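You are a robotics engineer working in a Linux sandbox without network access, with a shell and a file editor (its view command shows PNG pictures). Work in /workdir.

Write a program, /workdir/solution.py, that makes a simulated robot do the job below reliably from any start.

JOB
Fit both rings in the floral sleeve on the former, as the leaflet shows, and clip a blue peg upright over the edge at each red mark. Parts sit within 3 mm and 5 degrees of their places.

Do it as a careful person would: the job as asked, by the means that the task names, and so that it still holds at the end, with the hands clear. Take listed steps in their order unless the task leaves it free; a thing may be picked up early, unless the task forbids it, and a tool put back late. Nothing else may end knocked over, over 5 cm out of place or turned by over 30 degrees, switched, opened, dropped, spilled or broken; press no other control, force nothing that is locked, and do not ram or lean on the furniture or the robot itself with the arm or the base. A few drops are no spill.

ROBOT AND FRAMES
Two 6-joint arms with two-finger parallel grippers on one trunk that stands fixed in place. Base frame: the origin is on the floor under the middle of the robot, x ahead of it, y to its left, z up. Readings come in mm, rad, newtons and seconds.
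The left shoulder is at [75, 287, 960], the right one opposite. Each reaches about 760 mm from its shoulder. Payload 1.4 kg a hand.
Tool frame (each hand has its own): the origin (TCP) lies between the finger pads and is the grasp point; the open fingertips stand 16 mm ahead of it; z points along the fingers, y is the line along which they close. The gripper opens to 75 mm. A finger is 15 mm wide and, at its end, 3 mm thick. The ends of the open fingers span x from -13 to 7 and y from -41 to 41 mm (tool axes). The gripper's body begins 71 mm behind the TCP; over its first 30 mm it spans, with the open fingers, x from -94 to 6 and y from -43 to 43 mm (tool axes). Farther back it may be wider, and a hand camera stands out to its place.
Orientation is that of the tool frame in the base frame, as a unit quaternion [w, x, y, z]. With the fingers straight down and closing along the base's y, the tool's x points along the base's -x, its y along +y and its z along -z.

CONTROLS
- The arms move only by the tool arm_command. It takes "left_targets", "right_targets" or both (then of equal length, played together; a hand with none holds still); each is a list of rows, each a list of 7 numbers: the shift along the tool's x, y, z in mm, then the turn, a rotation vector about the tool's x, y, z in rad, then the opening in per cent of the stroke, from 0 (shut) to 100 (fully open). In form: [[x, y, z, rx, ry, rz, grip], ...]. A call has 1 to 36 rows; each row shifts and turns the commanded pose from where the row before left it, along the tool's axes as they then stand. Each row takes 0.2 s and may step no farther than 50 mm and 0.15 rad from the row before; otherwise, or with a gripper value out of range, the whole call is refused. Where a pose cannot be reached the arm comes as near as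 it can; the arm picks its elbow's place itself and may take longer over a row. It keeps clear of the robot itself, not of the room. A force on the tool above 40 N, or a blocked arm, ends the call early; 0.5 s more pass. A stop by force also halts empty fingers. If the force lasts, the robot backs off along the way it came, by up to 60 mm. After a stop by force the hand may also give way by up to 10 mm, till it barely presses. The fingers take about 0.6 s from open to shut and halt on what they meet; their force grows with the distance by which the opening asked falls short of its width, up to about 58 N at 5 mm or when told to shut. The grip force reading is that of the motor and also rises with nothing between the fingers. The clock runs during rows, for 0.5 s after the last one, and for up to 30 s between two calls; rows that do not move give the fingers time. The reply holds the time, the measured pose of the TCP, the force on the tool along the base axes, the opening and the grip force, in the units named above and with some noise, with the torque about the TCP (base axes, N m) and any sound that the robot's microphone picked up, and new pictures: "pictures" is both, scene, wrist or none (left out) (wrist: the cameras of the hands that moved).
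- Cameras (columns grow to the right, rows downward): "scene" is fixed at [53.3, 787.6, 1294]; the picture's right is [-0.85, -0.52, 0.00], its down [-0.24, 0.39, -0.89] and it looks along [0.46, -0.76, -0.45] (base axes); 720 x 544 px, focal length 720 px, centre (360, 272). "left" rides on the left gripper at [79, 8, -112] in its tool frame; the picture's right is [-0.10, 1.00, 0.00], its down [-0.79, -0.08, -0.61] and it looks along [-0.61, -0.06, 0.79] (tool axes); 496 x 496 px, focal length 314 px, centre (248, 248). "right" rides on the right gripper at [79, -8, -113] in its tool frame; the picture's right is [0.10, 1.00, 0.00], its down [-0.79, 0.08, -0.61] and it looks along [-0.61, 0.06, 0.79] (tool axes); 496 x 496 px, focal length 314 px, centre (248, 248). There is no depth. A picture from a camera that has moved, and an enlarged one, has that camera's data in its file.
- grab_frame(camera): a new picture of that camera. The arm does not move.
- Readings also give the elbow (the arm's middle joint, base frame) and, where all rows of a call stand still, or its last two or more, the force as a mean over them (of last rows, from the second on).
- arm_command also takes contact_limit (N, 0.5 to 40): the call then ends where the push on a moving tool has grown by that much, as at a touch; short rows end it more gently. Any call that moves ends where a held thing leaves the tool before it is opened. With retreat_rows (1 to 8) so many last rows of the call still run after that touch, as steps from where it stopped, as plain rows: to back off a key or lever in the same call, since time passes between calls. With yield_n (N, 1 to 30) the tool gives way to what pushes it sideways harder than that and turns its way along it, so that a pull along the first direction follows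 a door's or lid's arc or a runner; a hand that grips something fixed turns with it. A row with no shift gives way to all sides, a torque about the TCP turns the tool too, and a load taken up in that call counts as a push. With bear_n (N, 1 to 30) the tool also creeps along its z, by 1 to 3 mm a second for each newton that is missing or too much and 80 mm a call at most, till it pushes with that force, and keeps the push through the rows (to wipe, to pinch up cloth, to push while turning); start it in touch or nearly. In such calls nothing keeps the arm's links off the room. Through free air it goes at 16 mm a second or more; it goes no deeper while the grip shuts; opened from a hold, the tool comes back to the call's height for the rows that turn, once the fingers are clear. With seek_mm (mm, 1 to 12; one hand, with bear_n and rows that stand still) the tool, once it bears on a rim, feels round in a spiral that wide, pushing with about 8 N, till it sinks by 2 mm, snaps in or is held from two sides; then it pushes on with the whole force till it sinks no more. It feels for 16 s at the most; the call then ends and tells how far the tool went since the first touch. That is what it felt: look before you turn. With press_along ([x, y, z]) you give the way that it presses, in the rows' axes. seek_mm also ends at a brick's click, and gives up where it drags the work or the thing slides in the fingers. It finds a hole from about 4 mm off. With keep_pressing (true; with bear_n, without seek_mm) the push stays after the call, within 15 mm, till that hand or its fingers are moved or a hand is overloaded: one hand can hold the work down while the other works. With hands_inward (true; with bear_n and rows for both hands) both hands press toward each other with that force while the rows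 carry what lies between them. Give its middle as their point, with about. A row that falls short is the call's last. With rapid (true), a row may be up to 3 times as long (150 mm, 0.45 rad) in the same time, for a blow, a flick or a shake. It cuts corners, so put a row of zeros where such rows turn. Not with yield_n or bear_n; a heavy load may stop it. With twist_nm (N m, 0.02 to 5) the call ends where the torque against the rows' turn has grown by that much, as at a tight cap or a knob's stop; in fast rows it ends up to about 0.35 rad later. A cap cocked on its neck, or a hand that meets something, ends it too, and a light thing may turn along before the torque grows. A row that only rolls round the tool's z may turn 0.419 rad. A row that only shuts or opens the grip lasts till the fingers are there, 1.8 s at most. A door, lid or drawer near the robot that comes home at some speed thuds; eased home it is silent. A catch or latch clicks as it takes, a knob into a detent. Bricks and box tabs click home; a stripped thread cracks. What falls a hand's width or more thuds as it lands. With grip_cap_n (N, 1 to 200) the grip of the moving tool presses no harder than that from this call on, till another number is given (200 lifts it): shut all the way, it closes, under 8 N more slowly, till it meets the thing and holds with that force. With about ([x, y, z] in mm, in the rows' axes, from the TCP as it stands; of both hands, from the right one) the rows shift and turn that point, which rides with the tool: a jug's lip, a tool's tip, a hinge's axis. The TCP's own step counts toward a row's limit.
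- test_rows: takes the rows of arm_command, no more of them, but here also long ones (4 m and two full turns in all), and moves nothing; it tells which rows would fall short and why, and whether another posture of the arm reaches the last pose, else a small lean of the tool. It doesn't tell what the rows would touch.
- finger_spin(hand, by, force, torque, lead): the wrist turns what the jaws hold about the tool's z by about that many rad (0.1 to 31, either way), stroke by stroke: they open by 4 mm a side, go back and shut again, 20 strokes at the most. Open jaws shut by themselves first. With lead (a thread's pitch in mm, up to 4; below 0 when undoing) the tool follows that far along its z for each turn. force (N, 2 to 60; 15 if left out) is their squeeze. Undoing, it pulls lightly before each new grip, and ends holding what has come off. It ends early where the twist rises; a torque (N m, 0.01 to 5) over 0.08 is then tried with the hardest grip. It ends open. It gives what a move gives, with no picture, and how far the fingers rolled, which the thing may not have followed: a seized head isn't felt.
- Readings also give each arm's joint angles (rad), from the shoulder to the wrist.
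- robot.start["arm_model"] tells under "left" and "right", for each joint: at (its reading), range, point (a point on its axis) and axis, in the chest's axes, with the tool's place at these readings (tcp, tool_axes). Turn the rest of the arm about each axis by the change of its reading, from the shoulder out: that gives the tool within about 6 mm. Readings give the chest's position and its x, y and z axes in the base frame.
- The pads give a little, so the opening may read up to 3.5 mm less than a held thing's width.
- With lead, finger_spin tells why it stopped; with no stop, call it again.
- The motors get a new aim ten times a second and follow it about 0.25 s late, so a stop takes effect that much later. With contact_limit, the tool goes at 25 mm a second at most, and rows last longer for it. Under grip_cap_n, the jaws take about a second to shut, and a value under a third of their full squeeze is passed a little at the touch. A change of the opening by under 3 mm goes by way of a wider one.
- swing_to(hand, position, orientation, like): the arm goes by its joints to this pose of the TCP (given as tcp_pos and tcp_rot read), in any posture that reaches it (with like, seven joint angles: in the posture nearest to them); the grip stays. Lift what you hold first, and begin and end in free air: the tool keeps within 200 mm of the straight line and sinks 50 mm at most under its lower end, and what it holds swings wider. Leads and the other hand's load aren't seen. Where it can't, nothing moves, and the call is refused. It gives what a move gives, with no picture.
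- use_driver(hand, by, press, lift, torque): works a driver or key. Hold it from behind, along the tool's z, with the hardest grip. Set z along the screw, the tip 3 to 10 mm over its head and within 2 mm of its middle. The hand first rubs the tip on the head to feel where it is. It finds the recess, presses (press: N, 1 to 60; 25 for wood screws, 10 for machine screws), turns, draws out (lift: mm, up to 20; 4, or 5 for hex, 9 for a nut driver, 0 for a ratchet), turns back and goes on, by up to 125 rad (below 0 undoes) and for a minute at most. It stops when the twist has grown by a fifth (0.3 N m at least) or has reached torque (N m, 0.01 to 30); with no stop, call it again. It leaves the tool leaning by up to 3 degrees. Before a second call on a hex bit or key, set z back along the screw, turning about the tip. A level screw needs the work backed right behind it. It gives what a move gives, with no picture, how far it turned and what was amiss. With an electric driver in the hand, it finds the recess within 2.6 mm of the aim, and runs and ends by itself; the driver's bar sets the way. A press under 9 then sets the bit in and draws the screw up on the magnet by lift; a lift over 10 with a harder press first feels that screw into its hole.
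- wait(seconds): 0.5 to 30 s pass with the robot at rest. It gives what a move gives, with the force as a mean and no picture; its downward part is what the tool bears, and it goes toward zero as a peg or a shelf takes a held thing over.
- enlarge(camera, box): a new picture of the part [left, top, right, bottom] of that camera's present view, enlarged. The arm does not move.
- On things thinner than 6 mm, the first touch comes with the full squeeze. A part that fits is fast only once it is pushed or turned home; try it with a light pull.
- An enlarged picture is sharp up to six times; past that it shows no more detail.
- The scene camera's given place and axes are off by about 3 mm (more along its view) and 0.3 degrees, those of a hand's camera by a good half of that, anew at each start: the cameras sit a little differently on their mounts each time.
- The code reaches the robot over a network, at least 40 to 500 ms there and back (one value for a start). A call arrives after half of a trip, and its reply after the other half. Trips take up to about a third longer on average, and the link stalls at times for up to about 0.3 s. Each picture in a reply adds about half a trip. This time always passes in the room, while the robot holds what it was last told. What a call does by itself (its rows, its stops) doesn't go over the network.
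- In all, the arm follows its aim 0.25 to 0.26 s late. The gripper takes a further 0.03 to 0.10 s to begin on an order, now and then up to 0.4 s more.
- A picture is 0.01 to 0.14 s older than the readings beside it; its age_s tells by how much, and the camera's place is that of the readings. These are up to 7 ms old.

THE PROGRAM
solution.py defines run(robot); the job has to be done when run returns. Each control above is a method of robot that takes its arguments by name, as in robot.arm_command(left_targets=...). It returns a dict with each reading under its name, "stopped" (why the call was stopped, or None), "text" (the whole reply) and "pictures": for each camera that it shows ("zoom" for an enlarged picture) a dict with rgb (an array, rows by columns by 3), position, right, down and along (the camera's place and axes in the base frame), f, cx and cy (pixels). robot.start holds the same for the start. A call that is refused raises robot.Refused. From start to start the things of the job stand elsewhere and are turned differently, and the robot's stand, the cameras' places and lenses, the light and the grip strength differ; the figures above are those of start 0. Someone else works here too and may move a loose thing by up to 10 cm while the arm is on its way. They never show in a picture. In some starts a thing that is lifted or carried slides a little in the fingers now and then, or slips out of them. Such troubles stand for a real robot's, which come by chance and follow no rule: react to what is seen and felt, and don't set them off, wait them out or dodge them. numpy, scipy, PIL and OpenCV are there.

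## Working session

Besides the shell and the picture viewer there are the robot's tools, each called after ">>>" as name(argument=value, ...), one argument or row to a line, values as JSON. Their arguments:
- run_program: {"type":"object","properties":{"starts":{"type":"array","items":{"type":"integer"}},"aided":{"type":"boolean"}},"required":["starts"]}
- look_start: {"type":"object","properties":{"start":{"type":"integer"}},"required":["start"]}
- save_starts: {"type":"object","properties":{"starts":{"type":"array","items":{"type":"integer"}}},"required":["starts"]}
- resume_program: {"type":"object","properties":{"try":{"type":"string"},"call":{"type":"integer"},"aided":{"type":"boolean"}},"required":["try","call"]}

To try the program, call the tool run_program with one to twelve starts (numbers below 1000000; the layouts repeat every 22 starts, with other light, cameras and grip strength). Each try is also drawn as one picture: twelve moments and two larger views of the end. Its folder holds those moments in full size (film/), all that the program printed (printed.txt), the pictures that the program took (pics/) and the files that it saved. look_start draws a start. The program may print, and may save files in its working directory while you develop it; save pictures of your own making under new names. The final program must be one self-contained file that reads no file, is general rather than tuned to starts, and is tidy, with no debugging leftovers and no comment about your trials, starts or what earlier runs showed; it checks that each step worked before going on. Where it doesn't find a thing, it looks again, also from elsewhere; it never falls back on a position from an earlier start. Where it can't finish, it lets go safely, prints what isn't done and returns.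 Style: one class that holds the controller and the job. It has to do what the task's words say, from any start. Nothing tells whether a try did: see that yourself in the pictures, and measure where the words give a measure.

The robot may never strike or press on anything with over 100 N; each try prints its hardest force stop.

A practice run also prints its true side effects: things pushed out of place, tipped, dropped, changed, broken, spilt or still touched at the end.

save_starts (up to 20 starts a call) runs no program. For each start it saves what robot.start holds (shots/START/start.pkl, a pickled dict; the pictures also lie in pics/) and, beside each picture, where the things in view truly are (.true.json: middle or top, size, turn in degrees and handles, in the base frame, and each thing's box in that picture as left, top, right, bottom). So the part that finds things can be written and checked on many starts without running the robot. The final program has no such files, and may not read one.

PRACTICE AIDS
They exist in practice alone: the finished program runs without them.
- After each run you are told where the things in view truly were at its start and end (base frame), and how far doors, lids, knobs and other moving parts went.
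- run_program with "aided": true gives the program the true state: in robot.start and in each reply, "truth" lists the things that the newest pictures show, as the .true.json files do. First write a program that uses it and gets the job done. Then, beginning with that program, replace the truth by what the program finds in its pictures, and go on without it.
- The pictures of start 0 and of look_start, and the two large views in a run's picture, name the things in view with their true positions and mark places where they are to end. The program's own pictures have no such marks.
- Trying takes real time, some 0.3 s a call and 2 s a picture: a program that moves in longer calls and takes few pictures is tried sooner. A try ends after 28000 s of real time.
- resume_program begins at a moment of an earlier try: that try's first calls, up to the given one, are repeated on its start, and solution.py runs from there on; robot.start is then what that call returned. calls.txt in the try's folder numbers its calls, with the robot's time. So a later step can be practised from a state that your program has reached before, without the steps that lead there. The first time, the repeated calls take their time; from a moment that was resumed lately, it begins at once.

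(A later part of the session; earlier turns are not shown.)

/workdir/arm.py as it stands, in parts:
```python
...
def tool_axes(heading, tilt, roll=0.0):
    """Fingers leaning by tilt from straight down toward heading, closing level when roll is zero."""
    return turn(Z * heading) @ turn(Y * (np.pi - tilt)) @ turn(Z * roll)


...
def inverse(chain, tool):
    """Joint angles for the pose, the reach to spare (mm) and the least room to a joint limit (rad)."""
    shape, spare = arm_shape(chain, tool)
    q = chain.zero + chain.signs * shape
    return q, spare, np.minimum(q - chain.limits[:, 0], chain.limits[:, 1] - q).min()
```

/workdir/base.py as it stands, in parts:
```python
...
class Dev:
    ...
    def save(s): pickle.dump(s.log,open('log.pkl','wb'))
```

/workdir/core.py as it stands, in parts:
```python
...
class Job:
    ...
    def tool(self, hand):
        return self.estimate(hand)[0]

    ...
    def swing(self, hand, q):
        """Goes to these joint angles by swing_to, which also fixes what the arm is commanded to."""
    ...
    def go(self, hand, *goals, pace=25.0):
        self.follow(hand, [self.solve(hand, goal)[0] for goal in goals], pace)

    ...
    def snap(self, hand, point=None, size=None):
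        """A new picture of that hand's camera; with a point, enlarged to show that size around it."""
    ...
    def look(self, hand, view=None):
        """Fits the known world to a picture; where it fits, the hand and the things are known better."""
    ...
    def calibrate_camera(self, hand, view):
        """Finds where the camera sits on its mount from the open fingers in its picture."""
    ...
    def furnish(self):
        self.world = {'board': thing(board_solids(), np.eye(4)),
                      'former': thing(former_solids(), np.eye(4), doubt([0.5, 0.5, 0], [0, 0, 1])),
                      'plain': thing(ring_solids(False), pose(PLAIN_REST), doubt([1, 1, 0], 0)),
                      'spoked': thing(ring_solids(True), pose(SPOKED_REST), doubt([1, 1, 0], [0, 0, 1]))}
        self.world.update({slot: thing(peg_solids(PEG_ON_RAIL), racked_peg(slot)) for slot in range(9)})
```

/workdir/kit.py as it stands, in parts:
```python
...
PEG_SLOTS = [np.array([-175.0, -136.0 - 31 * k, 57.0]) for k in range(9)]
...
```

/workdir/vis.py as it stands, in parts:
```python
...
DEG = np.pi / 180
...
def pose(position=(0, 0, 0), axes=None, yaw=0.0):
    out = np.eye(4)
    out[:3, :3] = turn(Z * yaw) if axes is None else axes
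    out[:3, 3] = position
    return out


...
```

```bash
cd /workdir && cat core.py dev.py exp2.py build.py
```

```text
from kit import *
from itertools import product

HANDS = ('left', 'right')
STROKE = 75.0
FRICTION = np.array([5, 13, 10, 10, 5.5, 4.5]) * 1e-3    # how far each joint trails its command, rad
ROUGHNESS = np.array([2, 2.5, 4, 2, 1.5, 1.5]) * 1e-3    # how exactly a joint can be set, rad
PLAY = np.array([4, 1, 1, 1, 2, 2]) * 1e-3               # half the play between motor and link, rad
JOINT_SETS = [np.array(s, bool) for s in product((0, 1), repeat=6)][1:]


class Job:
    def __init__(self, robot):
        self.robot = robot
        self.readings = dict(robot.start)
        self.board = np.eye(4)
        self.world = {}
        self.arms = {}
        for hand in HANDS:
            chain = calibrate_chain(make_chain(robot.start, hand))
            self.arms[hand] = Rec(chain=chain, q=chain.at, aim=chain.at, lag=np.outer(FRICTION, [-1, 1]),
                                  way=np.zeros(6), play=np.zeros(6), travel=np.zeros(6), grip=100.0,
                                  sightings=[], held=None, in_hand=None)
        self.note(robot.start)
        for hand, arm in self.arms.items():
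            arm.mount = inv(forward(arm.chain, arm.q)[0]) @ make_view(robot.start['pictures'][hand]).pose

    # ------------------------------------------------------------ readings and their errors

    def note(self, reply):
        """Takes in a reply; the joint readings are sharpened with the tool's finer position."""
        self.readings.update(reply)
        for hand, arm in self.arms.items():
            q = np.array(self.readings[hand + '_joint angles'])[JOINTS]
            w, x, y, z = self.readings[hand + '_tcp_rot']
            read = pose(self.readings[hand + '_tcp_pos'], Rotation.from_quat([x, y, z, w]).as_matrix())
            tool, jacobian = forward(arm.chain, q)
            weight = 1 / spread(0.12, 0.05)
            a = jacobian * weight[:, None]
            q = q + np.linalg.solve(a.T @ a + np.eye(6) / 0.5e-3 ** 2, a.T @ (offset(read, tool) * weight))
            change = q - arm.q
            arm.play = np.clip(arm.play + change / PLAY, -1, 1)
            arm.travel = arm.travel + np.where(np.abs(change) > 0.8e-3, np.abs(change), 0)
            arm.q = q
        return reply

    def width(self, hand):
        return self.readings[hand + '_grip_width']

    def posture(self, hand, q, play=None):
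        """The tool's pose as read (board frame), and the terms in which the reading's error is modelled."""
        arm = self.arms[hand]
        tool, jacobian = forward(arm.chain, q)
        base = carry(tool[:3, 3] - arm.chain.points[0])
        own = block_diag(tool[:3, :3], tool[:3, :3])
        load = (carry(tool[:3, :3] @ [-44, 0, -120]) @ jacobian)[2] / 500
        terms = np.c_[jacobian * 2.5 * DEG, base * spread(15, 2), own * spread(3, 1), jacobian * load * DEG,
                      jacobian * (q - arm.chain.at) * 0.7 * DEG, jacobian * PLAY * (arm.play if play is None else play)]
        to_board = block_diag(self.board[:3, :3].T, self.board[:3, :3].T)
        return Rec(q=q, pose=inv(self.board) @ tool, terms=to_board @ terms, jacobian=to_board @ jacobian,
                   travel=arm.travel + np.abs(q - arm.q))

    @staticmethod
    def kinship(first, second):
        """Covariance of the reading errors between two lists of postures."""
        a, b = (Rec(**{key: np.array([vars(p)[key] for p in group]) for key in ('q', 'terms', 'jacobian', 'travel')})
                for group in (first, second))
        near = np.exp(-0.5 * ((a.q[:, None] - b.q) ** 2).sum(2) / 0.6 ** 2)
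        recent = np.exp(-np.abs(a.travel[:, None] - b.travel) / 0.02) * (0.3 * PLAY) ** 2
        out = np.einsum('aij,abj,bkj->aibk', a.jacobian, recent, b.jacobian, optimize=True)
        out = out.reshape(6 * len(first), -1) + np.kron(near, doubt(1.5, 0.3))
        return out + a.terms.reshape(len(out), -1) @ b.terms.reshape(6 * len(second), -1).T

    def learn(self, hand, tool, unsure):
        """Adds a sighting of where the tool truly is."""
        arm = self.arms[hand]
        here = self.posture(hand, arm.q)
        here.error, here.doubt = offset(tool, here.pose), unsure + doubt(0.1, 0.03)
        if len(arm.sightings) >= 40:
            qs = np.array([s.q for s in arm.sightings] + [arm.q])
            gaps = np.linalg.norm(qs[:, None] - qs, axis=2) + np.tril(np.full((len(qs),) * 2, 99.0))
            del arm.sightings[gaps.min(1)[:-4].argmin()]
        arm.sightings.append(here)
        arm.precision = np.linalg.inv(self.kinship(arm.sightings, arm.sightings)
                                      + block_diag(*[s.doubt for s in arm.sightings]))
        arm.weights = arm.precision @ np.concatenate([s.error for s in arm.sightings])

    def estimate(self, hand, q=None, play=None):
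        """The tool's true pose in the board's frame, and its covariance, at these joint readings."""
        arm = self.arms[hand]
        here = self.posture(hand, arm.q if q is None else q, play)
        unsure = self.kinship([here], [here])
        if not arm.sightings:
            return here.pose, unsure
        link = self.kinship([here], arm.sightings)
        return nudge(here.pose, link @ arm.weights), unsure - link @ arm.precision @ link.T

    def tool(self, hand):
        return self.estimate(hand)[0]

    def solve(self, hand, goal):
        """Joint readings at which the tool truly stands at the goal, with the reach and joint room to spare."""
        chain = self.arms[hand].chain
        read = goal
        for _ in range(3):
            q = inverse(chain, self.board @ read)[0]
            read = goal @ inv(self.estimate(hand, q, np.zeros(6))[0]) @ inv(self.board) @ forward(chain, q)[0]
        return inverse(chain, self.board @ read)

    # ------------------------------------------------------------ moving

    def send(self, hand, aims, rest=1, **options):
        """Commands these joint angles, a row each, then rests for some rows."""
        arm = self.arms[hand]
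        rows, last = [], forward(arm.chain, arm.aim)[0]
        for aim in aims:
            here = forward(arm.chain, aim)[0]
            step = inv(last) @ here
            rows.append([*map(float, step[:3, 3]), *map(float, rotvec(step[:3, :3])), float(arm.grip)])
            last, arm.aim = here, aim
        rows += [[0.0] * 6 + [float(arm.grip)]] * rest
        for part in np.array_split(np.array(rows), (len(rows) + 35) // 36):
            reply = self.note(self.robot.arm_command(**{hand + '_targets': part.tolist()}, **options))
            if reply['stopped']:
                print('STOP', reply['stopped'])
        return reply

    def swing(self, hand, q):
        """Goes to these joint angles by swing_to, which also fixes what the arm is commanded to."""
        arm = self.arms[hand]
        goal = forward(arm.chain, q)[0]
        x, y, z, w = Rotation.from_matrix(goal[:3, :3]).as_quat()
        self.note(self.robot.swing_to(hand=hand, position=goal[:3, 3].tolist(), orientation=[w, x, y, z],
                                      like=np.insert(q, 2, 0.0).tolist()))
        arm.aim = q

    def follow(self, hand, way_points, pace=25.0, rest=1):
        """Runs through joint way points, leading each joint by its friction; pace is mm a row."""
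        arm = self.arms[hand]
        began, last, lead, aims = arm.q, arm.q, arm.aim - arm.q, []
        for q in way_points:
            change = q - last
            going = np.abs(change) > 0.3e-3
            arm.way = np.where(going, np.sign(change), arm.way)
            lead = np.where(going, arm.lag[np.arange(6), (change > 0).astype(int)], lead)
            move = forward(arm.chain, (last + q) / 2)[1] @ change
            count = int(max(np.linalg.norm(move[:3]) / pace, np.linalg.norm(move[3:]) / 0.09, np.abs(change).max() / 0.09)) + 1
            aims += [np.clip(last + change * (k + 1) / count + lead, *arm.chain.limits.T) for k in range(count)]
            last = q
        self.send(hand, aims, rest)
        return arm.q - began

    def go(self, hand, *goals, pace=25.0):
        self.follow(hand, [self.solve(hand, goal)[0] for goal in goals], pace)

    def settle(self, hand, goal, within, point=(0, 0, 0), tries=10):
        """Brings a point of the tool to its goal by small moves of few joints; within is a spread."""
        arm = self.arms[hand]
        for attempt in range(tries + 1):
            tool = self.tool(hand)
            error = offset(goal @ pose(point), tool @ pose(point)) / within
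            if np.abs(error).max() < 1 or attempt == tries:
                return np.abs(error).max() < 1
            rates = carry(tool[:3, :3] @ point) @ self.posture(hand, arm.q).jacobian / within[:, None]
            options = []
            for used in JOINT_SETS:
                change = np.zeros(6)
                a = rates[:, used]
                change[used] = np.linalg.solve(a.T @ a + np.eye(used.sum()) / 0.1 ** 2, a.T @ error)
                rough = ROUGHNESS * used * np.where(change * arm.way < 0, 0.5, 0.35)
                options.append((((error - rates @ change) ** 2).sum() + ((rates * rough) ** 2).sum(), change))
            change = min(options, key=lambda option: option[0])[1]
            change += PLAY * (np.sign(change) - arm.play) * (change != 0) * [1, 0, 0, 0, 0, 0]
            done = self.follow(hand, [arm.q + change], pace=6.0)
            side = (np.arange(6), (change > 0).astype(int))
            short = np.clip(change - done, -4e-3, 4e-3) * (np.abs(change) > 0.3e-3)
            arm.lag[side] = np.clip(arm.lag[side] + 0.6 * short, -2.2 * FRICTION, 2.2 * FRICTION)
            self.debug_settle(hand, error, change, done)

    def set_grip(self, hand, width, rest=2, **options):
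        self.arms[hand].grip = float(np.clip(100 * width / STROKE, 0, 100))
        return self.send(hand, [], rest, **options)

    # ------------------------------------------------------------ looking

    def snap(self, hand, point=None, size=None):
        """A new picture of that hand's camera; with a point, enlarged to show that size around it."""
        if point is None:
            return make_view(self.note(self.robot.grab_frame(camera=hand))['pictures'][hand])
        picture = self.robot.start['pictures'][hand]
        full = np.array(picture['rgb'].shape[1::-1])
        local = apply(inv(self.tool(hand) @ self.arms[hand].mount), point)
        half = np.clip(picture['f'] * size / 2 / local[2], full.min() / 12, full.min() / 2)
        middle = np.clip(np.array([picture['cx'], picture['cy']]) + picture['f'] * local[:2] / local[2], half, full - half)
        box = [int(n) for n in np.r_[middle - half, middle + half]]
        return make_view(self.note(self.robot.enlarge(camera=hand, box=box))['pictures']['zoom'])

    def camera(self, hand):
        """That hand's camera as expected, with the hand that hides part of its view."""
        arm = self.arms[hand]
        tool, unsure = self.estimate(hand)
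        lever = carry(tool[:3, :3] @ arm.mount[:3, 3])
        return Rec(pose=tool @ arm.mount, doubt=lever @ (unsure + doubt(0.5, 0.2)) @ lever.T,
                   screens=[thing(hand_solids(self.width(hand)), inv(arm.mount))])

    def look(self, hand, view=None):
        """Fits the known world to a picture; where it fits, the hand and the things are known better."""
        arm = self.arms[hand]
        view = view or self.snap(hand)
        other = HANDS[hand == 'left']
        screens = [thing(hand_solids(self.width(other) + 2), self.tool(other))]
        result = fit(view, self.camera(hand), list(self.world.values()), screens)
        result.things = dict(zip(self.world, result.things))
        self.debug_look(hand, view, result)
        if result.score > 0.45:
            tool = result.camera.pose @ inv(arm.mount)
            lever = carry(tool[:3, 3] - result.camera.pose[:3, 3])
            self.learn(hand, tool, lever @ result.camera.doubt @ lever.T)
            self.world.update({name: item for name, item in result.things.items() if item.share > 0.5})
        return result

    def calibrate_camera(self, hand, view):
        """Finds where the camera sits on its mount from the open fingers in its picture."""
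        arm = self.arms[hand]
        camera = Rec(pose=arm.mount, doubt=doubt(2.5, 0), screens=[])
        result = fit(view, camera, [thing(finger_contours(self.width(hand)), np.eye(4))])
        print('mount', hand, result.camera.pose[:3, 3], arm.mount[:3, 3], result.score)
        if result.things[0].share > 0.7:
            arm.mount = result.camera.pose
        return result.things[0].share > 0.7

    def furnish(self):
        self.world = {'board': thing(board_solids(), np.eye(4)),
                      'former': thing(former_solids(), np.eye(4), doubt([0.5, 0.5, 0], [0, 0, 1])),
                      'plain': thing(ring_solids(False), pose(PLAIN_REST), doubt([1, 1, 0], 0)),
                      'spoked': thing(ring_solids(True), pose(SPOKED_REST), doubt([1, 1, 0], [0, 0, 1]))}
        self.world.update({slot: thing(peg_solids(PEG_ON_RAIL), racked_peg(slot)) for slot in range(9)})
import pickle, time as _time
from PIL import Image as _Image
np.set_printoptions(precision=2, suppress=True, linewidth=200)
_n=[0]
def _debug_look(self, hand, view, result, tag=''):
    _n[0]+=1
    im=view.rgb.copy()
    if result.edges is not None:
        for p,h in zip(result.edges.pixel.round().astype(int),result.edges.hit): im[p[1],p[0]]=(0,255,0) if h else (255,0,255)
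    _Image.fromarray(im if hand=='scene' else im[::-1,::-1]).save(f'L{_n[0]:03d}_{hand[0]}.jpg',quality=90,subsampling=0)
    items=result.things.items() if isinstance(result.things,dict) else enumerate(result.things)
    d=''
    if hand!='scene':
        e=offset(result.camera.pose@inv(self.arms[hand].mount),self.tool(hand)); d=f'{e[:3].round(1)}{(e[3:]/DEG).round(1)}'
    print(f'  L{_n[0]} {hand[0]} t{self.readings["time_s"]:.0f} sc{result.score:.2f} {d}',' '.join(f'{k}:{t.seen}/{t.share:.2f}' for k,t in items if t.seen and (isinstance(k,str) or t.doubt.any())),tag)
Job.debug_look=_debug_look
Job.verbose=False
def _debug_settle(self,hand,error,change,done):
    if self.verbose: print('    s',error.round(1),(change*1000).round(1),(done*1000).round(1))
Job.debug_settle=_debug_settle
def run(robot):
    j=Job(robot); j.verbose=True
    t={x['name']:x for x in robot.start['truth']}
    j.board=pose(np.array(t['spoked ring']['centre'])*[1,1,0]+[5,240,752]); j.furnish()
    P=lambda p,hd,ti,ro=0: pose(p,tool_axes(hd*DEG,ti*DEG,ro*DEG))
    for h,y in(('left',330),('right',-300)): j.swing(h,inverse(j.arms[h].chain,pose([330,y,1020],tool_axes(0,15*DEG)))[0])
    h='right'; a=j.arms[h]
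    v=j.snap(h); j.calibrate_camera(h,v); j.look(h,v)
    j.go(h,P([-130,-60,200],30,45)); j.look(h)
    j.go(h,P([-70,-20,190],30,48)); j.look(h)
    for jn in (0,4,5):
        T0=None
        for d in [8,8,8,-4,-4,-4,-4,-4,-4,4,4,4,4,4]:
            aim=a.aim.copy(); aim[jn]+=d*1e-3; j.send(h,[aim])
            r=fit(j.snap(h),j.camera(h),list(j.world.values())); T=r.camera.pose@inv(a.mount)
            if T0 is None: T0,q0,aim0=T,a.q,a.aim
            J=j.posture(h,a.q).jacobian; W=1/spread(0.3,0.05); A=J*W[:,None]
            ex=offset(T,T0)-J@(a.q-q0)
            print(jn,d,'aim',((a.aim-aim0)*1e3)[jn].round(1),'q',((a.q-q0)*1e3).round(1),'extra',ex[:3].round(1),'joint',(A[:,jn]@(ex*W)/(A[:,jn]@A[:,jn])*1e3).round(1))
    for d in ([0,0,-10],[4,0,0],[0,4,0],[0,-6,2],[-5,0,5]):
        goal=P(np.array([-70,-20,190])+d,30,48)
        print('settle',d,j.settle(h,goal,spread(0.4,1.5))); j.look(h)
    j.go(h,P([-60,-120,230],20,50),P([60,-100,200],15,70)); r=j.look(h)
    for b in ([100,0,260,160],[200,0,360,160],[300,0,460,160]): robot.enlarge(camera=h,box=b)
import sys,re
parts=[open(f).read() for f in sys.argv[1:]]
out=parts[0]+''.join('\n\n'+re.sub(r'^from (vis|arm|kit|job) import \*\n','',p,flags=re.M).lstrip('\n') for p in parts[1:])
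open('solution.py','w').write(out)
```

```bash
cd /workdir && cat mont.py dbg.py lib.py; python3 mont.py m0.png 2 1 runs/007_start19/pics/164_right.png runs/007_start19/pics/165_zoom.png runs/007_start19/pics/166_zoom.png runs/007_start19/pics/167_zoom.png; python3 -c "
from PIL import Image
im=Image.open('/workdir/m0.png'); im.rotate(180).save('/workdir/m0.png'); print(im.size)"
```

```text
import sys
from PIL import Image
# usage: mont.py out cols scale files...
out,cols,sc=sys.argv[1],int(sys.argv[2]),float(sys.argv[3]); fs=sys.argv[4:]
ims=[Image.open(f).convert('RGB') for f in fs]
ims=[i.resize((int(i.width*sc),int(i.height*sc)),Image.LANCZOS) for i in ims]
w=max(i.width for i in ims);h=max(i.height for i in ims)
m=Image.new('RGB',(w*cols,h*((len(ims)+cols-1)//cols)))
for k,i in enumerate(ims): m.paste(i,((k%cols)*w,(k//cols)*h))
m.save(out)
from vis import *
from lib import load
from PIL import Image
np.set_printoptions(precision=2,suppress=True,linewidth=200)
def draw(view,edges,hit=None,sc=1.5,flip=False):
    im=cv2.resize(view.rgb,None,fx=sc,fy=sc,interpolation=cv2.INTER_CUBIC).copy()
    for i,p in enumerate(edges.pixel):
        c=(0,255,0) if hit is None or hit[i] else (255,0,255)
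        q=((p+0.5)*sc-0.5).round().astype(int)
        cv2.rectangle(im,(int(q[0]),int(q[1])),(int(q[0])+1,int(q[1])+1),c,-1)
    return im[::-1,::-1] if flip else im
def sheet(ims,cols,out):
    w=max(i.shape[1] for i in ims);h=max(i.shape[0] for i in ims)
    m=np.zeros((h*((len(ims)+cols-1)//cols),w*cols,3),np.uint8)
    for k,i in enumerate(ims): m[(k//cols)*h:(k//cols)*h+i.shape[0],(k%cols)*w:(k%cols)*w+i.shape[1]]=i
    Image.fromarray(m).save(out)
import numpy as np, json, cv2
from PIL import Image
def load(path):
    p=json.load(open(path.replace('.png','.json')))
    for k in ['position','right','down','along']: p[k]=np.array(p[k],float)
    p['rgb']=np.array(Image.open(path).convert('RGB'))
    return p
def ray(p,u,v):
    d=p['right']*(u-p['cx'])/p['f']+p['down']*(v-p['cy'])/p['f']+p['along']
    return d/np.linalg.norm(d)
def onz(p,u,v,z):
    d=ray(p,u,v); return p['position']+d*(z-p['position'][2])/d[2]
def proj(p,X):
    d=np.asarray(X)-p['position']; z=d@p['along']
    return np.stack([p['cx']+p['f']*(d@p['right'])/z,p['cy']+p['f']*(d@p['down'])/z],-1)
def tri(obs):
    A=np.zeros((3,3));b=np.zeros(3)
    for p,u,v in obs:
        d=ray(p,u,v);M=np.eye(3)-np.outer(d,d);A+=M;b+=M@p['position']
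    return np.linalg.solve(A,b)
(992, 992)
```

View /workdir/m0.png

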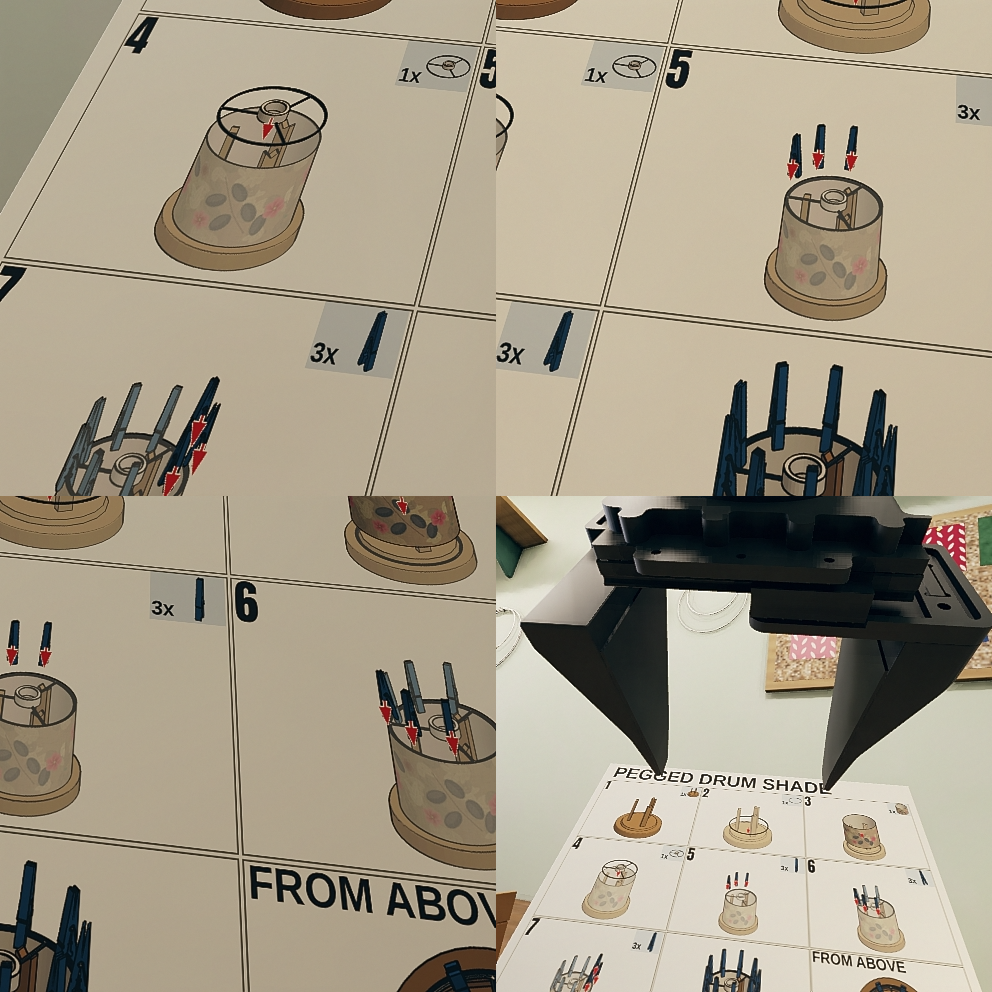

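```bash
cd /workdir && sed -i 's/(vis|arm|kit|job)/(vis|arm|kit|core|job)/' build.py && cat > exp3.py <<'E'
def run(robot):
    j=Job(robot)
    t={x['name']:x for x in robot.start['truth']}
    j.board=pose(np.array(t['spoked ring']['centre'])*[1,1,0]+[5,240,752]); j.furnish()
    P=lambda p,hd,ti,ro=0: pose(p,tool_axes(hd*DEG,ti*DEG,ro*DEG))
    for h,y in(('left',330),('right',-300)): j.swing(h,inverse(j.arms[h].chain,pose([330,y,1020],tool_axes(0,15*DEG)))[0])
    h='right'; a=j.arms[h]
    v=j.snap(h); j.calibrate_camera(h,v); j.look(h,v)
    j.go(h,P([-30,-160,220],20,40)); j.look(h)
    j.go(h,P([200,-90,200],20,40)); j.look(h)
    for p in ([290,-30,40],[290,-110,40],[290,50,40]):
        j.snap(h,np.array(p),130)
    j.go(h,P([-130,-200,250],0,20))
    j.swing(h,inverse(j.arms[h].chain,pose([300,-480,1050],tool_axes(-20*DEG,15*DEG)))[0])
    h='left'; a=j.arms[h]
    v=j.snap(h); j.calibrate_camera(h,v); j.look(h,v)
    j.go(h,P([-175,50,230],-70,35)); j.look(h)
    j.go(h,P([-170,-30,150],-90,45)); j.look(h)
    j.go(h,P([-167,-80,110],-90,45)); j.look(h)
    j.snap(h,PEG_SLOTS[0],100); j.snap(h,PEG_SLOTS[0]+[0,0,-20],50);j.snap(h,PEG_SLOTS[0]+[0,0,15],50)
    print(j.tool(h)@a.mount)
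    j.go(h,P([-185,-80,110],-70,45)); j.look(h)
    j.snap(h,PEG_SLOTS[0],100)
    print(j.tool(h)@a.mount)
E
python3 build.py vis.py arm.py kit.py core.py dev.py exp3.py
```

```text
(no output)
```

>>> run_program(
  starts=[3],
  aided=true,
)

```text
start 3: the program ran to its end; ended at 38 s after 25 calls; force stops 0; side effects: none; picture: runs/008_start3/film.png
truly, at the start (base frame, mm): plain ring middle [429.0, 235.0, 767.0], turned -90.0 degrees; floral sleeve middle [534.0, 80.0, 807.0], turned -90.0 degrees; spoked ring middle [529.0, -350.0, 773.0], turned -90.0 degrees; blue peg middle [362.0, -246.0, 806.0], turned 0.0 degrees; blue peg middle [362.0, -277.0, 806.0], turned 0.0 degrees; blue peg middle [362.0, -308.0, 806.0], turned 0.0 degrees; blue peg middle [362.0, -339.0, 806.0], turned 0.0 degrees; blue peg middle [362.0, -370.0, 806.0], turned 0.0 degrees; blue peg middle [362.0, -401.0, 806.0], turned 0.0 degrees; blue peg middle [362.0, -432.0, 806.0], turned 0.0 degrees; blue peg middle [362.0, -463.0, 806.0], turned 0.0 degrees; blue peg middle [362.0, -494.0, 806.0], turned 0.0 degrees; blue peg lever middle [354.0, -339.0, 803.0], turned to 9.7 degrees (shut 0.0, open 15.0); blue peg lever middle [354.0, -308.0, 803.0], turned to 9.7 degrees (shut 0.0, open 15.0); blue peg lever middle [354.0, -370.0, 803.0], turned to 9.7 degrees (shut 0.0, open 15.0); blue peg lever middle [354.0, -277.0, 803.0], turned to 9.7 degrees (shut 0.0, open 15.0)
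truly, at the end (base frame, mm): plain ring middle [429.0, 235.0, 767.0], turned -90.0 degrees; floral sleeve middle [534.0, 80.0, 807.0], turned -90.0 degrees; spoked ring middle [529.0, -350.0, 773.0], turned -90.0 degrees; blue peg middle [362.0, -246.0, 806.0], turned 0.0 degrees; blue peg middle [362.0, -277.0, 806.0], turned 0.0 degrees; blue peg middle [362.0, -308.0, 806.0], turned 0.0 degrees; blue peg middle [362.0, -339.0, 806.0], turned 0.0 degrees; blue peg middle [362.0, -370.0, 806.0], turned 0.0 degrees; blue peg middle [362.0, -401.0, 806.0], turned 0.0 degrees; blue peg middle [362.0, -432.0, 806.0], turned 0.0 degrees; blue peg middle [362.0, -463.0, 806.0], turned 0.0 degrees; blue peg middle [362.0, -494.0, 806.0], turned 0.0 degrees; blue peg lever middle [354.0, -246.0, 803.0], turned to 9.7 degrees (shut 0.0, open 15.0); blue peg lever middle [354.0, -277.0, 803.0], turned to 9.7 degrees (shut 0.0, open 15.0); blue peg lever middle [354.0, -308.0, 803.0], turned to 9.7 degrees (shut 0.0, open 15.0); blue peg lever middle [354.0, -339.0, 803.0], turned to 9.7 degrees (shut 0.0, open 15.0)
truly, parts that move: blue peg lever turns from 0 (shut) to 15 (open) degrees: 9.7 at the start, 9.7 to 9.7 on the way, 9.7 at the end; blue peg lever turns from 0 (shut) to 15 (open) degrees: 9.7 at the start, 9.7 to 9.7 on the way, 9.7 at the end; blue peg lever turns from 0 (shut) to 15 (open) degrees: 9.7 at the start, 9.7 to 9.7 on the way, 9.7 at the end; blue peg lever turns from 0 (shut) to 15 (open) degrees: 9.7 at the start, 9.7 to 9.7 on the way, 9.7 at the end; blue peg lever turns from 0 (shut) to 15 (open) degrees: 9.7 at the start, 9.7 to 9.7 on the way, 9.7 at the end; blue peg lever turns from 0 (shut) to 15 (open) degrees: 9.7 at the start,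 9.7 to 9.7 on the way, 9.7 at the end; blue peg lever turns from 0 (shut) to 15 (open) degrees: 9.7 at the start, 9.7 to 9.7 on the way, 9.7 at the end; blue peg lever turns from 0 (shut) to 15 (open) degrees: 9.7 at the start, 9.7 to 9.7 on the way, 9.7 at the end
mount right [  79.12   -7.35 -110.35] [  80.74   -7.32 -111.27] 0.8421106587800532
  L1 r t3 sc0.72 [-1.1 -0.1  0.7][-0.6  0.5  0.4] board:587/0.88 former:512/0.98 spoked:373/0.99 
  L2 r t8 sc0.73 [-0.2 -1.5 -1.4][-0.   0.1 -0.2] board:57/0.98 former:528/0.92 spoked:16/1.00 
  L3 r t14 sc-1.00 [-0. -0.  0.][-0.  0. -0.]  
mount left [  79.56    7.57 -111.44] [  79.01    6.52 -111.96] 0.7927534370749595
  L4 l t19 sc0.62 [-1.8 -2.5  0.1][-1.1 -0.3 -1.5] board:344/0.81 former:156/0.46 plain:288/1.00 
  L5 l t25 sc0.57 [ 6.5  5.8 -6.4][ 0.7  0.3 -0.2] board:365/0.85 former:570/0.89 spoked:379/0.94 
  L6 l t29 sc0.57 [ 0.6  1.5 -0.1][ 0.2 -0.3  0.6] board:324/0.83 former:25/1.00 spoked:376/0.92 
  L7 l t32 sc0.55 [ 0.3 -0.2  0.1][ 0.1  0.  -0.2] board:280/0.83 spoked:314/0.92 
[[   0.99   -0.08   -0.06 -160.8 ]
 [  -0.07   -0.12   -0.99   54.5 ]
 [   0.07    0.99   -0.13  133.61]
 [   0.      0.      0.      1.  ]]
  L8 l t36 sc0.51 [ 0.6  0.1 -0.6][-0.   0.3  0. ] board:389/0.69 former:34/0.97 spoked:375/0.89 
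[[   0.96   -0.03    0.27 -223.46]
 [   0.27   -0.14   -0.95   48.89]
 [   0.07    0.99   -0.13  129.94]
 [   0.      0.      0.      1.  ]]
```

```bash
cd /workdir && ls runs/008_start3/pics/*zoom.png; cat > montf.py <<'E'
import sys
from PIL import Image
# usage: montf.py out cols scale files...   (each picture turned by 180 degrees)
out,cols,sc=sys.argv[1],int(sys.argv[2]),float(sys.argv[3]); fs=sys.argv[4:]
ims=[Image.open(f).convert('RGB').rotate(180) for f in fs]
ims=[i.resize((int(i.width*sc),int(i.height*sc)),Image.LANCZOS) for i in ims]
w=max(i.width for i in ims);h=max(i.height for i in ims)
m=Image.new('RGB',(w*cols,h*((len(ims)+cols-1)//cols)))
for k,i in enumerate(ims): m.paste(i,((k%cols)*w,(k//cols)*h))
m.save(out)
E
Z=(runs/008_start3/pics/*zoom.png); python3 montf.py m0.png 2 1.3 ${Z[0]} ${Z[1]}; python3 montf.py m1.png 2 1.3 ${Z[3]} ${Z[4]} ${Z[5]} ${Z[6]}
```

```text
runs/008_start3/pics/010_zoom.png
runs/008_start3/pics/011_zoom.png
runs/008_start3/pics/012_zoom.png
runs/008_start3/pics/025_zoom.png
runs/008_start3/pics/026_zoom.png
runs/008_start3/pics/027_zoom.png
runs/008_start3/pics/030_zoom.png
```

View /workdir/m0.png

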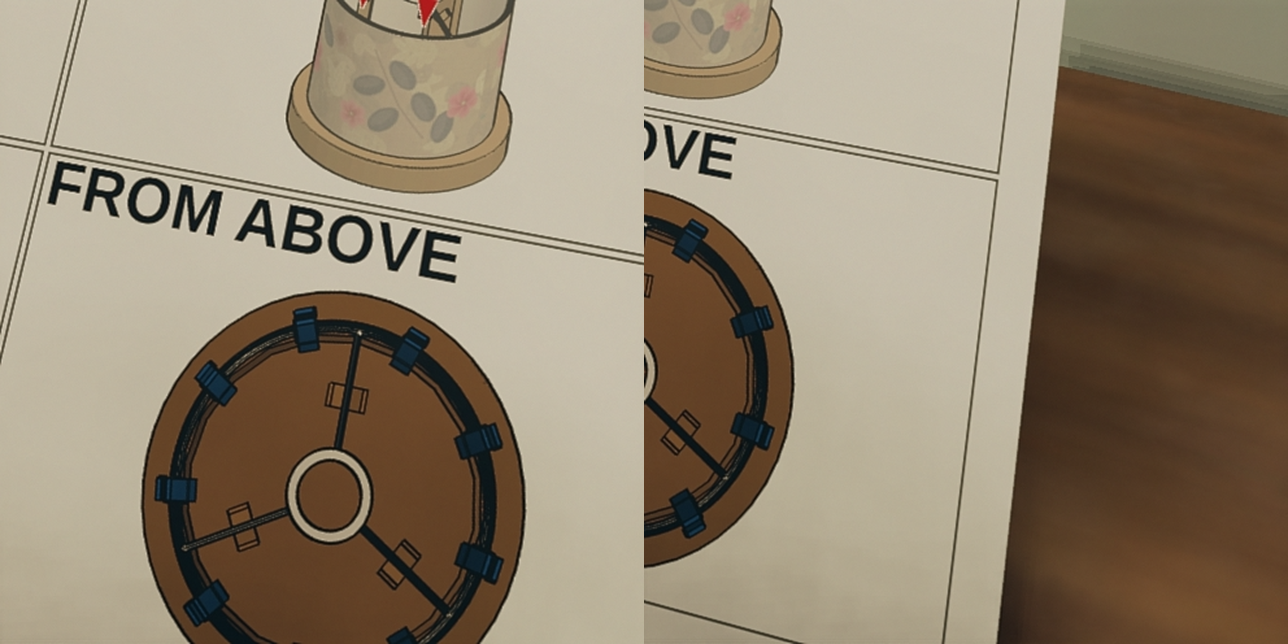

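View /workdir/m1.png

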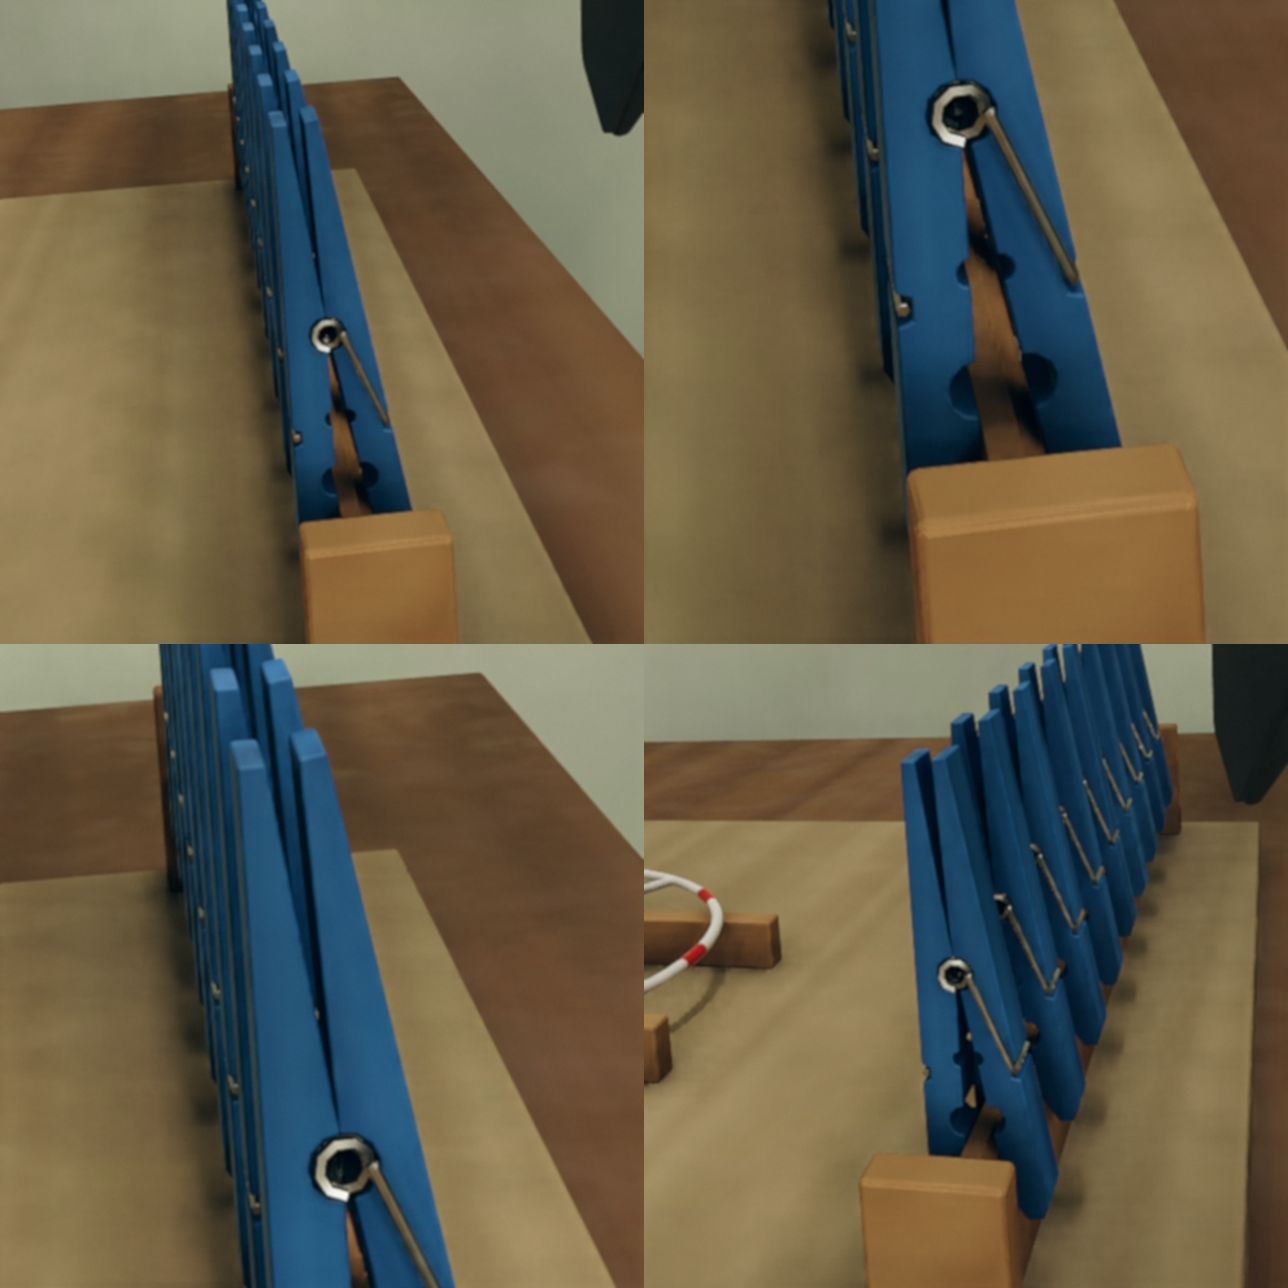

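```bash
cd /workdir && python3 montf.py m0.png 1 2.2 runs/008_start3/pics/012_zoom.png; cat runs/008_start3/pics/012_zoom.json; cat runs/008_start3/pics/026_zoom.json; ls runs/008_start3/pics
```

```text
{"position": [549.2, -257.8, 967.1], "right": [-0.4107, 0.9102, -0.0538], "down": [0.1655, 0.1323, 0.9773], "along": [0.8966, 0.3925, -0.2049], "f": 1365.0, "cx": -52.2, "cy": 598.2, "age_s": 0.047}{"position": [367.7, -62.4, 889.1], "right": [0.9967, -0.0467, 0.0675], "down": [-0.0726, -0.1211, 0.99], "along": [-0.038, -0.9916, -0.124], "f": 1874.9, "cx": 316.7, "cy": 908.3, "age_s": 0.028}000_left.json
000_left.png
000_right.json
000_right.png
000_scene.json
000_scene.png
003_right.json
003_right.png
006_right.json
006_right.png
009_right.json
009_right.png
010_zoom.json
010_zoom.png
011_zoom.json
011_zoom.png
012_zoom.json
012_zoom.png
016_left.json
016_left.png
019_left.json
019_left.png
021_left.json
021_left.png
024_left.json
024_left.png
025_zoom.json
025_zoom.png
026_zoom.json
026_zoom.png
027_zoom.json
027_zoom.png
029_left.json
029_left.png
030_zoom.json
030_zoom.png
```

View /workdir/m0.png

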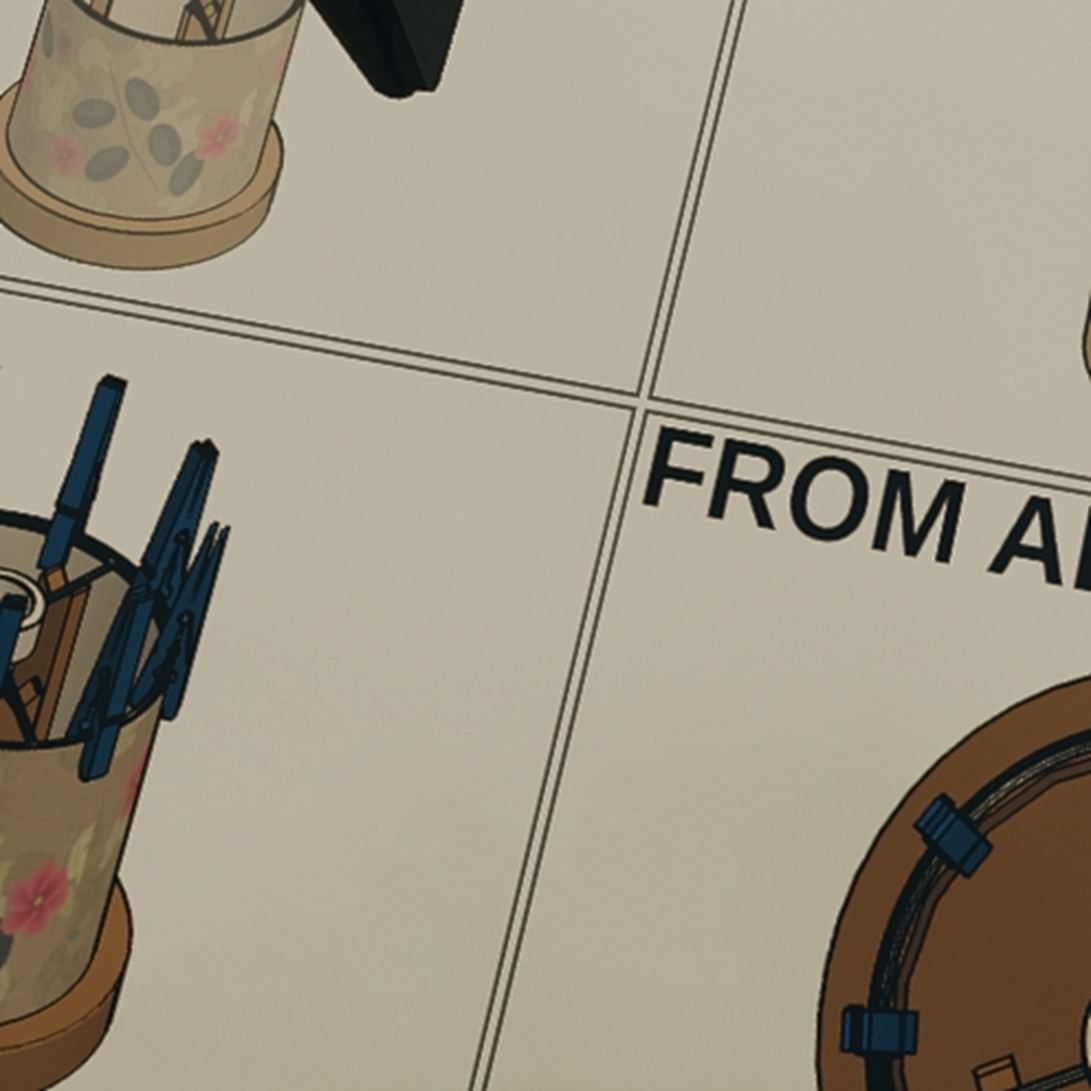

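```bash
cd /workdir && head -12 runs/008_start3/calls.txt | cut -c1-150; cat > solution.py <<'E'
def run(robot):
    robot.arm_command(right_targets=[[0,30,0,0,0,0,100],[0,30,0,0,0,0,100],[0,20,0,0,0,0,100],[0,0,0,0,0,0,100]])
    robot.grab_frame(camera='right')
    for b in ([200,60,360,220],[230,90,330,190],[140,60,300,220]): robot.enlarge(camera='right',box=b)
E
```

```text
1 1.7 s swing_to
2 2.6 s swing_to
3 2.7 s grab_frame
4 8.1 s arm_command
5 8.2 s grab_frame
6 13.6 s arm_command
7 13.7 s grab_frame
8 13.8 s enlarge
9 14.0 s enlarge
10 14.1 s enlarge
11 17.9 s arm_command
12 19.1 s swing_to
```

>>> resume_program(
  try="runs/008_start3",
  call=8,
)

```text
start 3: the program ran to its end; ended at 16 s after 5 calls; force stops 0; side effects: none; picture: runs/009_start3/film.png
truly, at the start (base frame, mm): plain ring middle [429.0, 235.0, 767.0], turned -90.0 degrees; floral sleeve middle [534.0, 80.0, 807.0], turned -90.0 degrees; spoked ring middle [529.0, -350.0, 773.0], turned -90.0 degrees; blue peg middle [362.0, -246.0, 806.0], turned 0.0 degrees; blue peg middle [362.0, -277.0, 806.0], turned 0.0 degrees; blue peg middle [362.0, -308.0, 806.0], turned 0.0 degrees; blue peg middle [362.0, -339.0, 806.0], turned 0.0 degrees; blue peg middle [362.0, -370.0, 806.0], turned 0.0 degrees; blue peg middle [362.0, -401.0, 806.0], turned 0.0 degrees; blue peg middle [362.0, -432.0, 806.0], turned 0.0 degrees; blue peg middle [362.0, -463.0, 806.0], turned 0.0 degrees; blue peg middle [362.0, -494.0, 806.0], turned 0.0 degrees; blue peg lever middle [354.0, -339.0, 803.0], turned to 9.7 degrees (shut 0.0, open 15.0); blue peg lever middle [354.0, -308.0, 803.0], turned to 9.7 degrees (shut 0.0, open 15.0); blue peg lever middle [354.0, -370.0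, 803.0], turned to 9.7 degrees (shut 0.0, open 15.0); blue peg lever middle [354.0, -277.0, 803.0], turned to 9.7 degrees (shut 0.0, open 15.0)
truly, at the end (base frame, mm): plain ring middle [429.0, 235.0, 767.0], turned -90.0 degrees; floral sleeve middle [534.0, 80.0, 807.0], turned -90.0 degrees; spoked ring middle [529.0, -350.0, 773.0], turned -90.0 degrees; blue peg middle [362.0, -246.0, 806.0], turned 0.0 degrees; blue peg middle [362.0, -277.0, 806.0], turned 0.0 degrees; blue peg middle [362.0, -308.0, 806.0], turned 0.0 degrees; blue peg middle [362.0, -339.0, 806.0], turned 0.0 degrees; blue peg middle [362.0, -370.0, 806.0], turned 0.0 degrees; blue peg middle [362.0, -401.0, 806.0], turned 0.0 degrees; blue peg middle [362.0, -432.0, 806.0], turned 0.0 degrees; blue peg middle [362.0, -463.0, 806.0], turned 0.0 degrees; blue peg middle [362.0, -494.0, 806.0], turned 0.0 degrees; shade former middle [534.0, -110.0, 820.0], turned -90.0 degrees; pegging leaflet middle [836.0, -17.0, 873.0], turned -81.0 degrees; pegging board middle [479.0, -110.0, 766.0], turned -90.0 degrees; blue peg lever middle [354.0, -246.0, 803.0], turned to 9.7 degrees (shut 0.0, open 15.0)
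truly, parts that move: blue peg lever turns from 0 (shut) to 15 (open) degrees: 9.7 at the start, 9.7 to 9.7 on the way, 9.7 at the end; blue peg lever turns from 0 (shut) to 15 (open) degrees: 9.7 at the start, 9.7 to 9.7 on the way, 9.7 at the end; blue peg lever turns from 0 (shut) to 15 (open) degrees: 9.7 at the start, 9.7 to 9.7 on the way, 9.7 at the end; blue peg lever turns from 0 (shut) to 15 (open) degrees: 9.7 at the start, 9.7 to 9.7 on the way, 9.7 at the end; blue peg lever turns from 0 (shut) to 15 (open) degrees: 9.7 at the start, 9.7 to 9.7 on the way, 9.7 at the end; blue peg lever turns from 0 (shut) to 15 (open) degrees: 9.7 at the start, 9.7 to 9.7 on the way, 9.7 at the end
```

```bash
cd /workdir && ls runs/009_start3/pics; python3 montf.py m0.png 2 1.3 $(ls runs/009_start3/pics/*right.png | tail -1) runs/009_start3/pics/*zoom.png
```

```text
011_zoom.json
011_zoom.png
013_right.json
013_right.png
014_zoom.json
014_zoom.png
015_zoom.json
015_zoom.png
016_zoom.json
016_zoom.png
```

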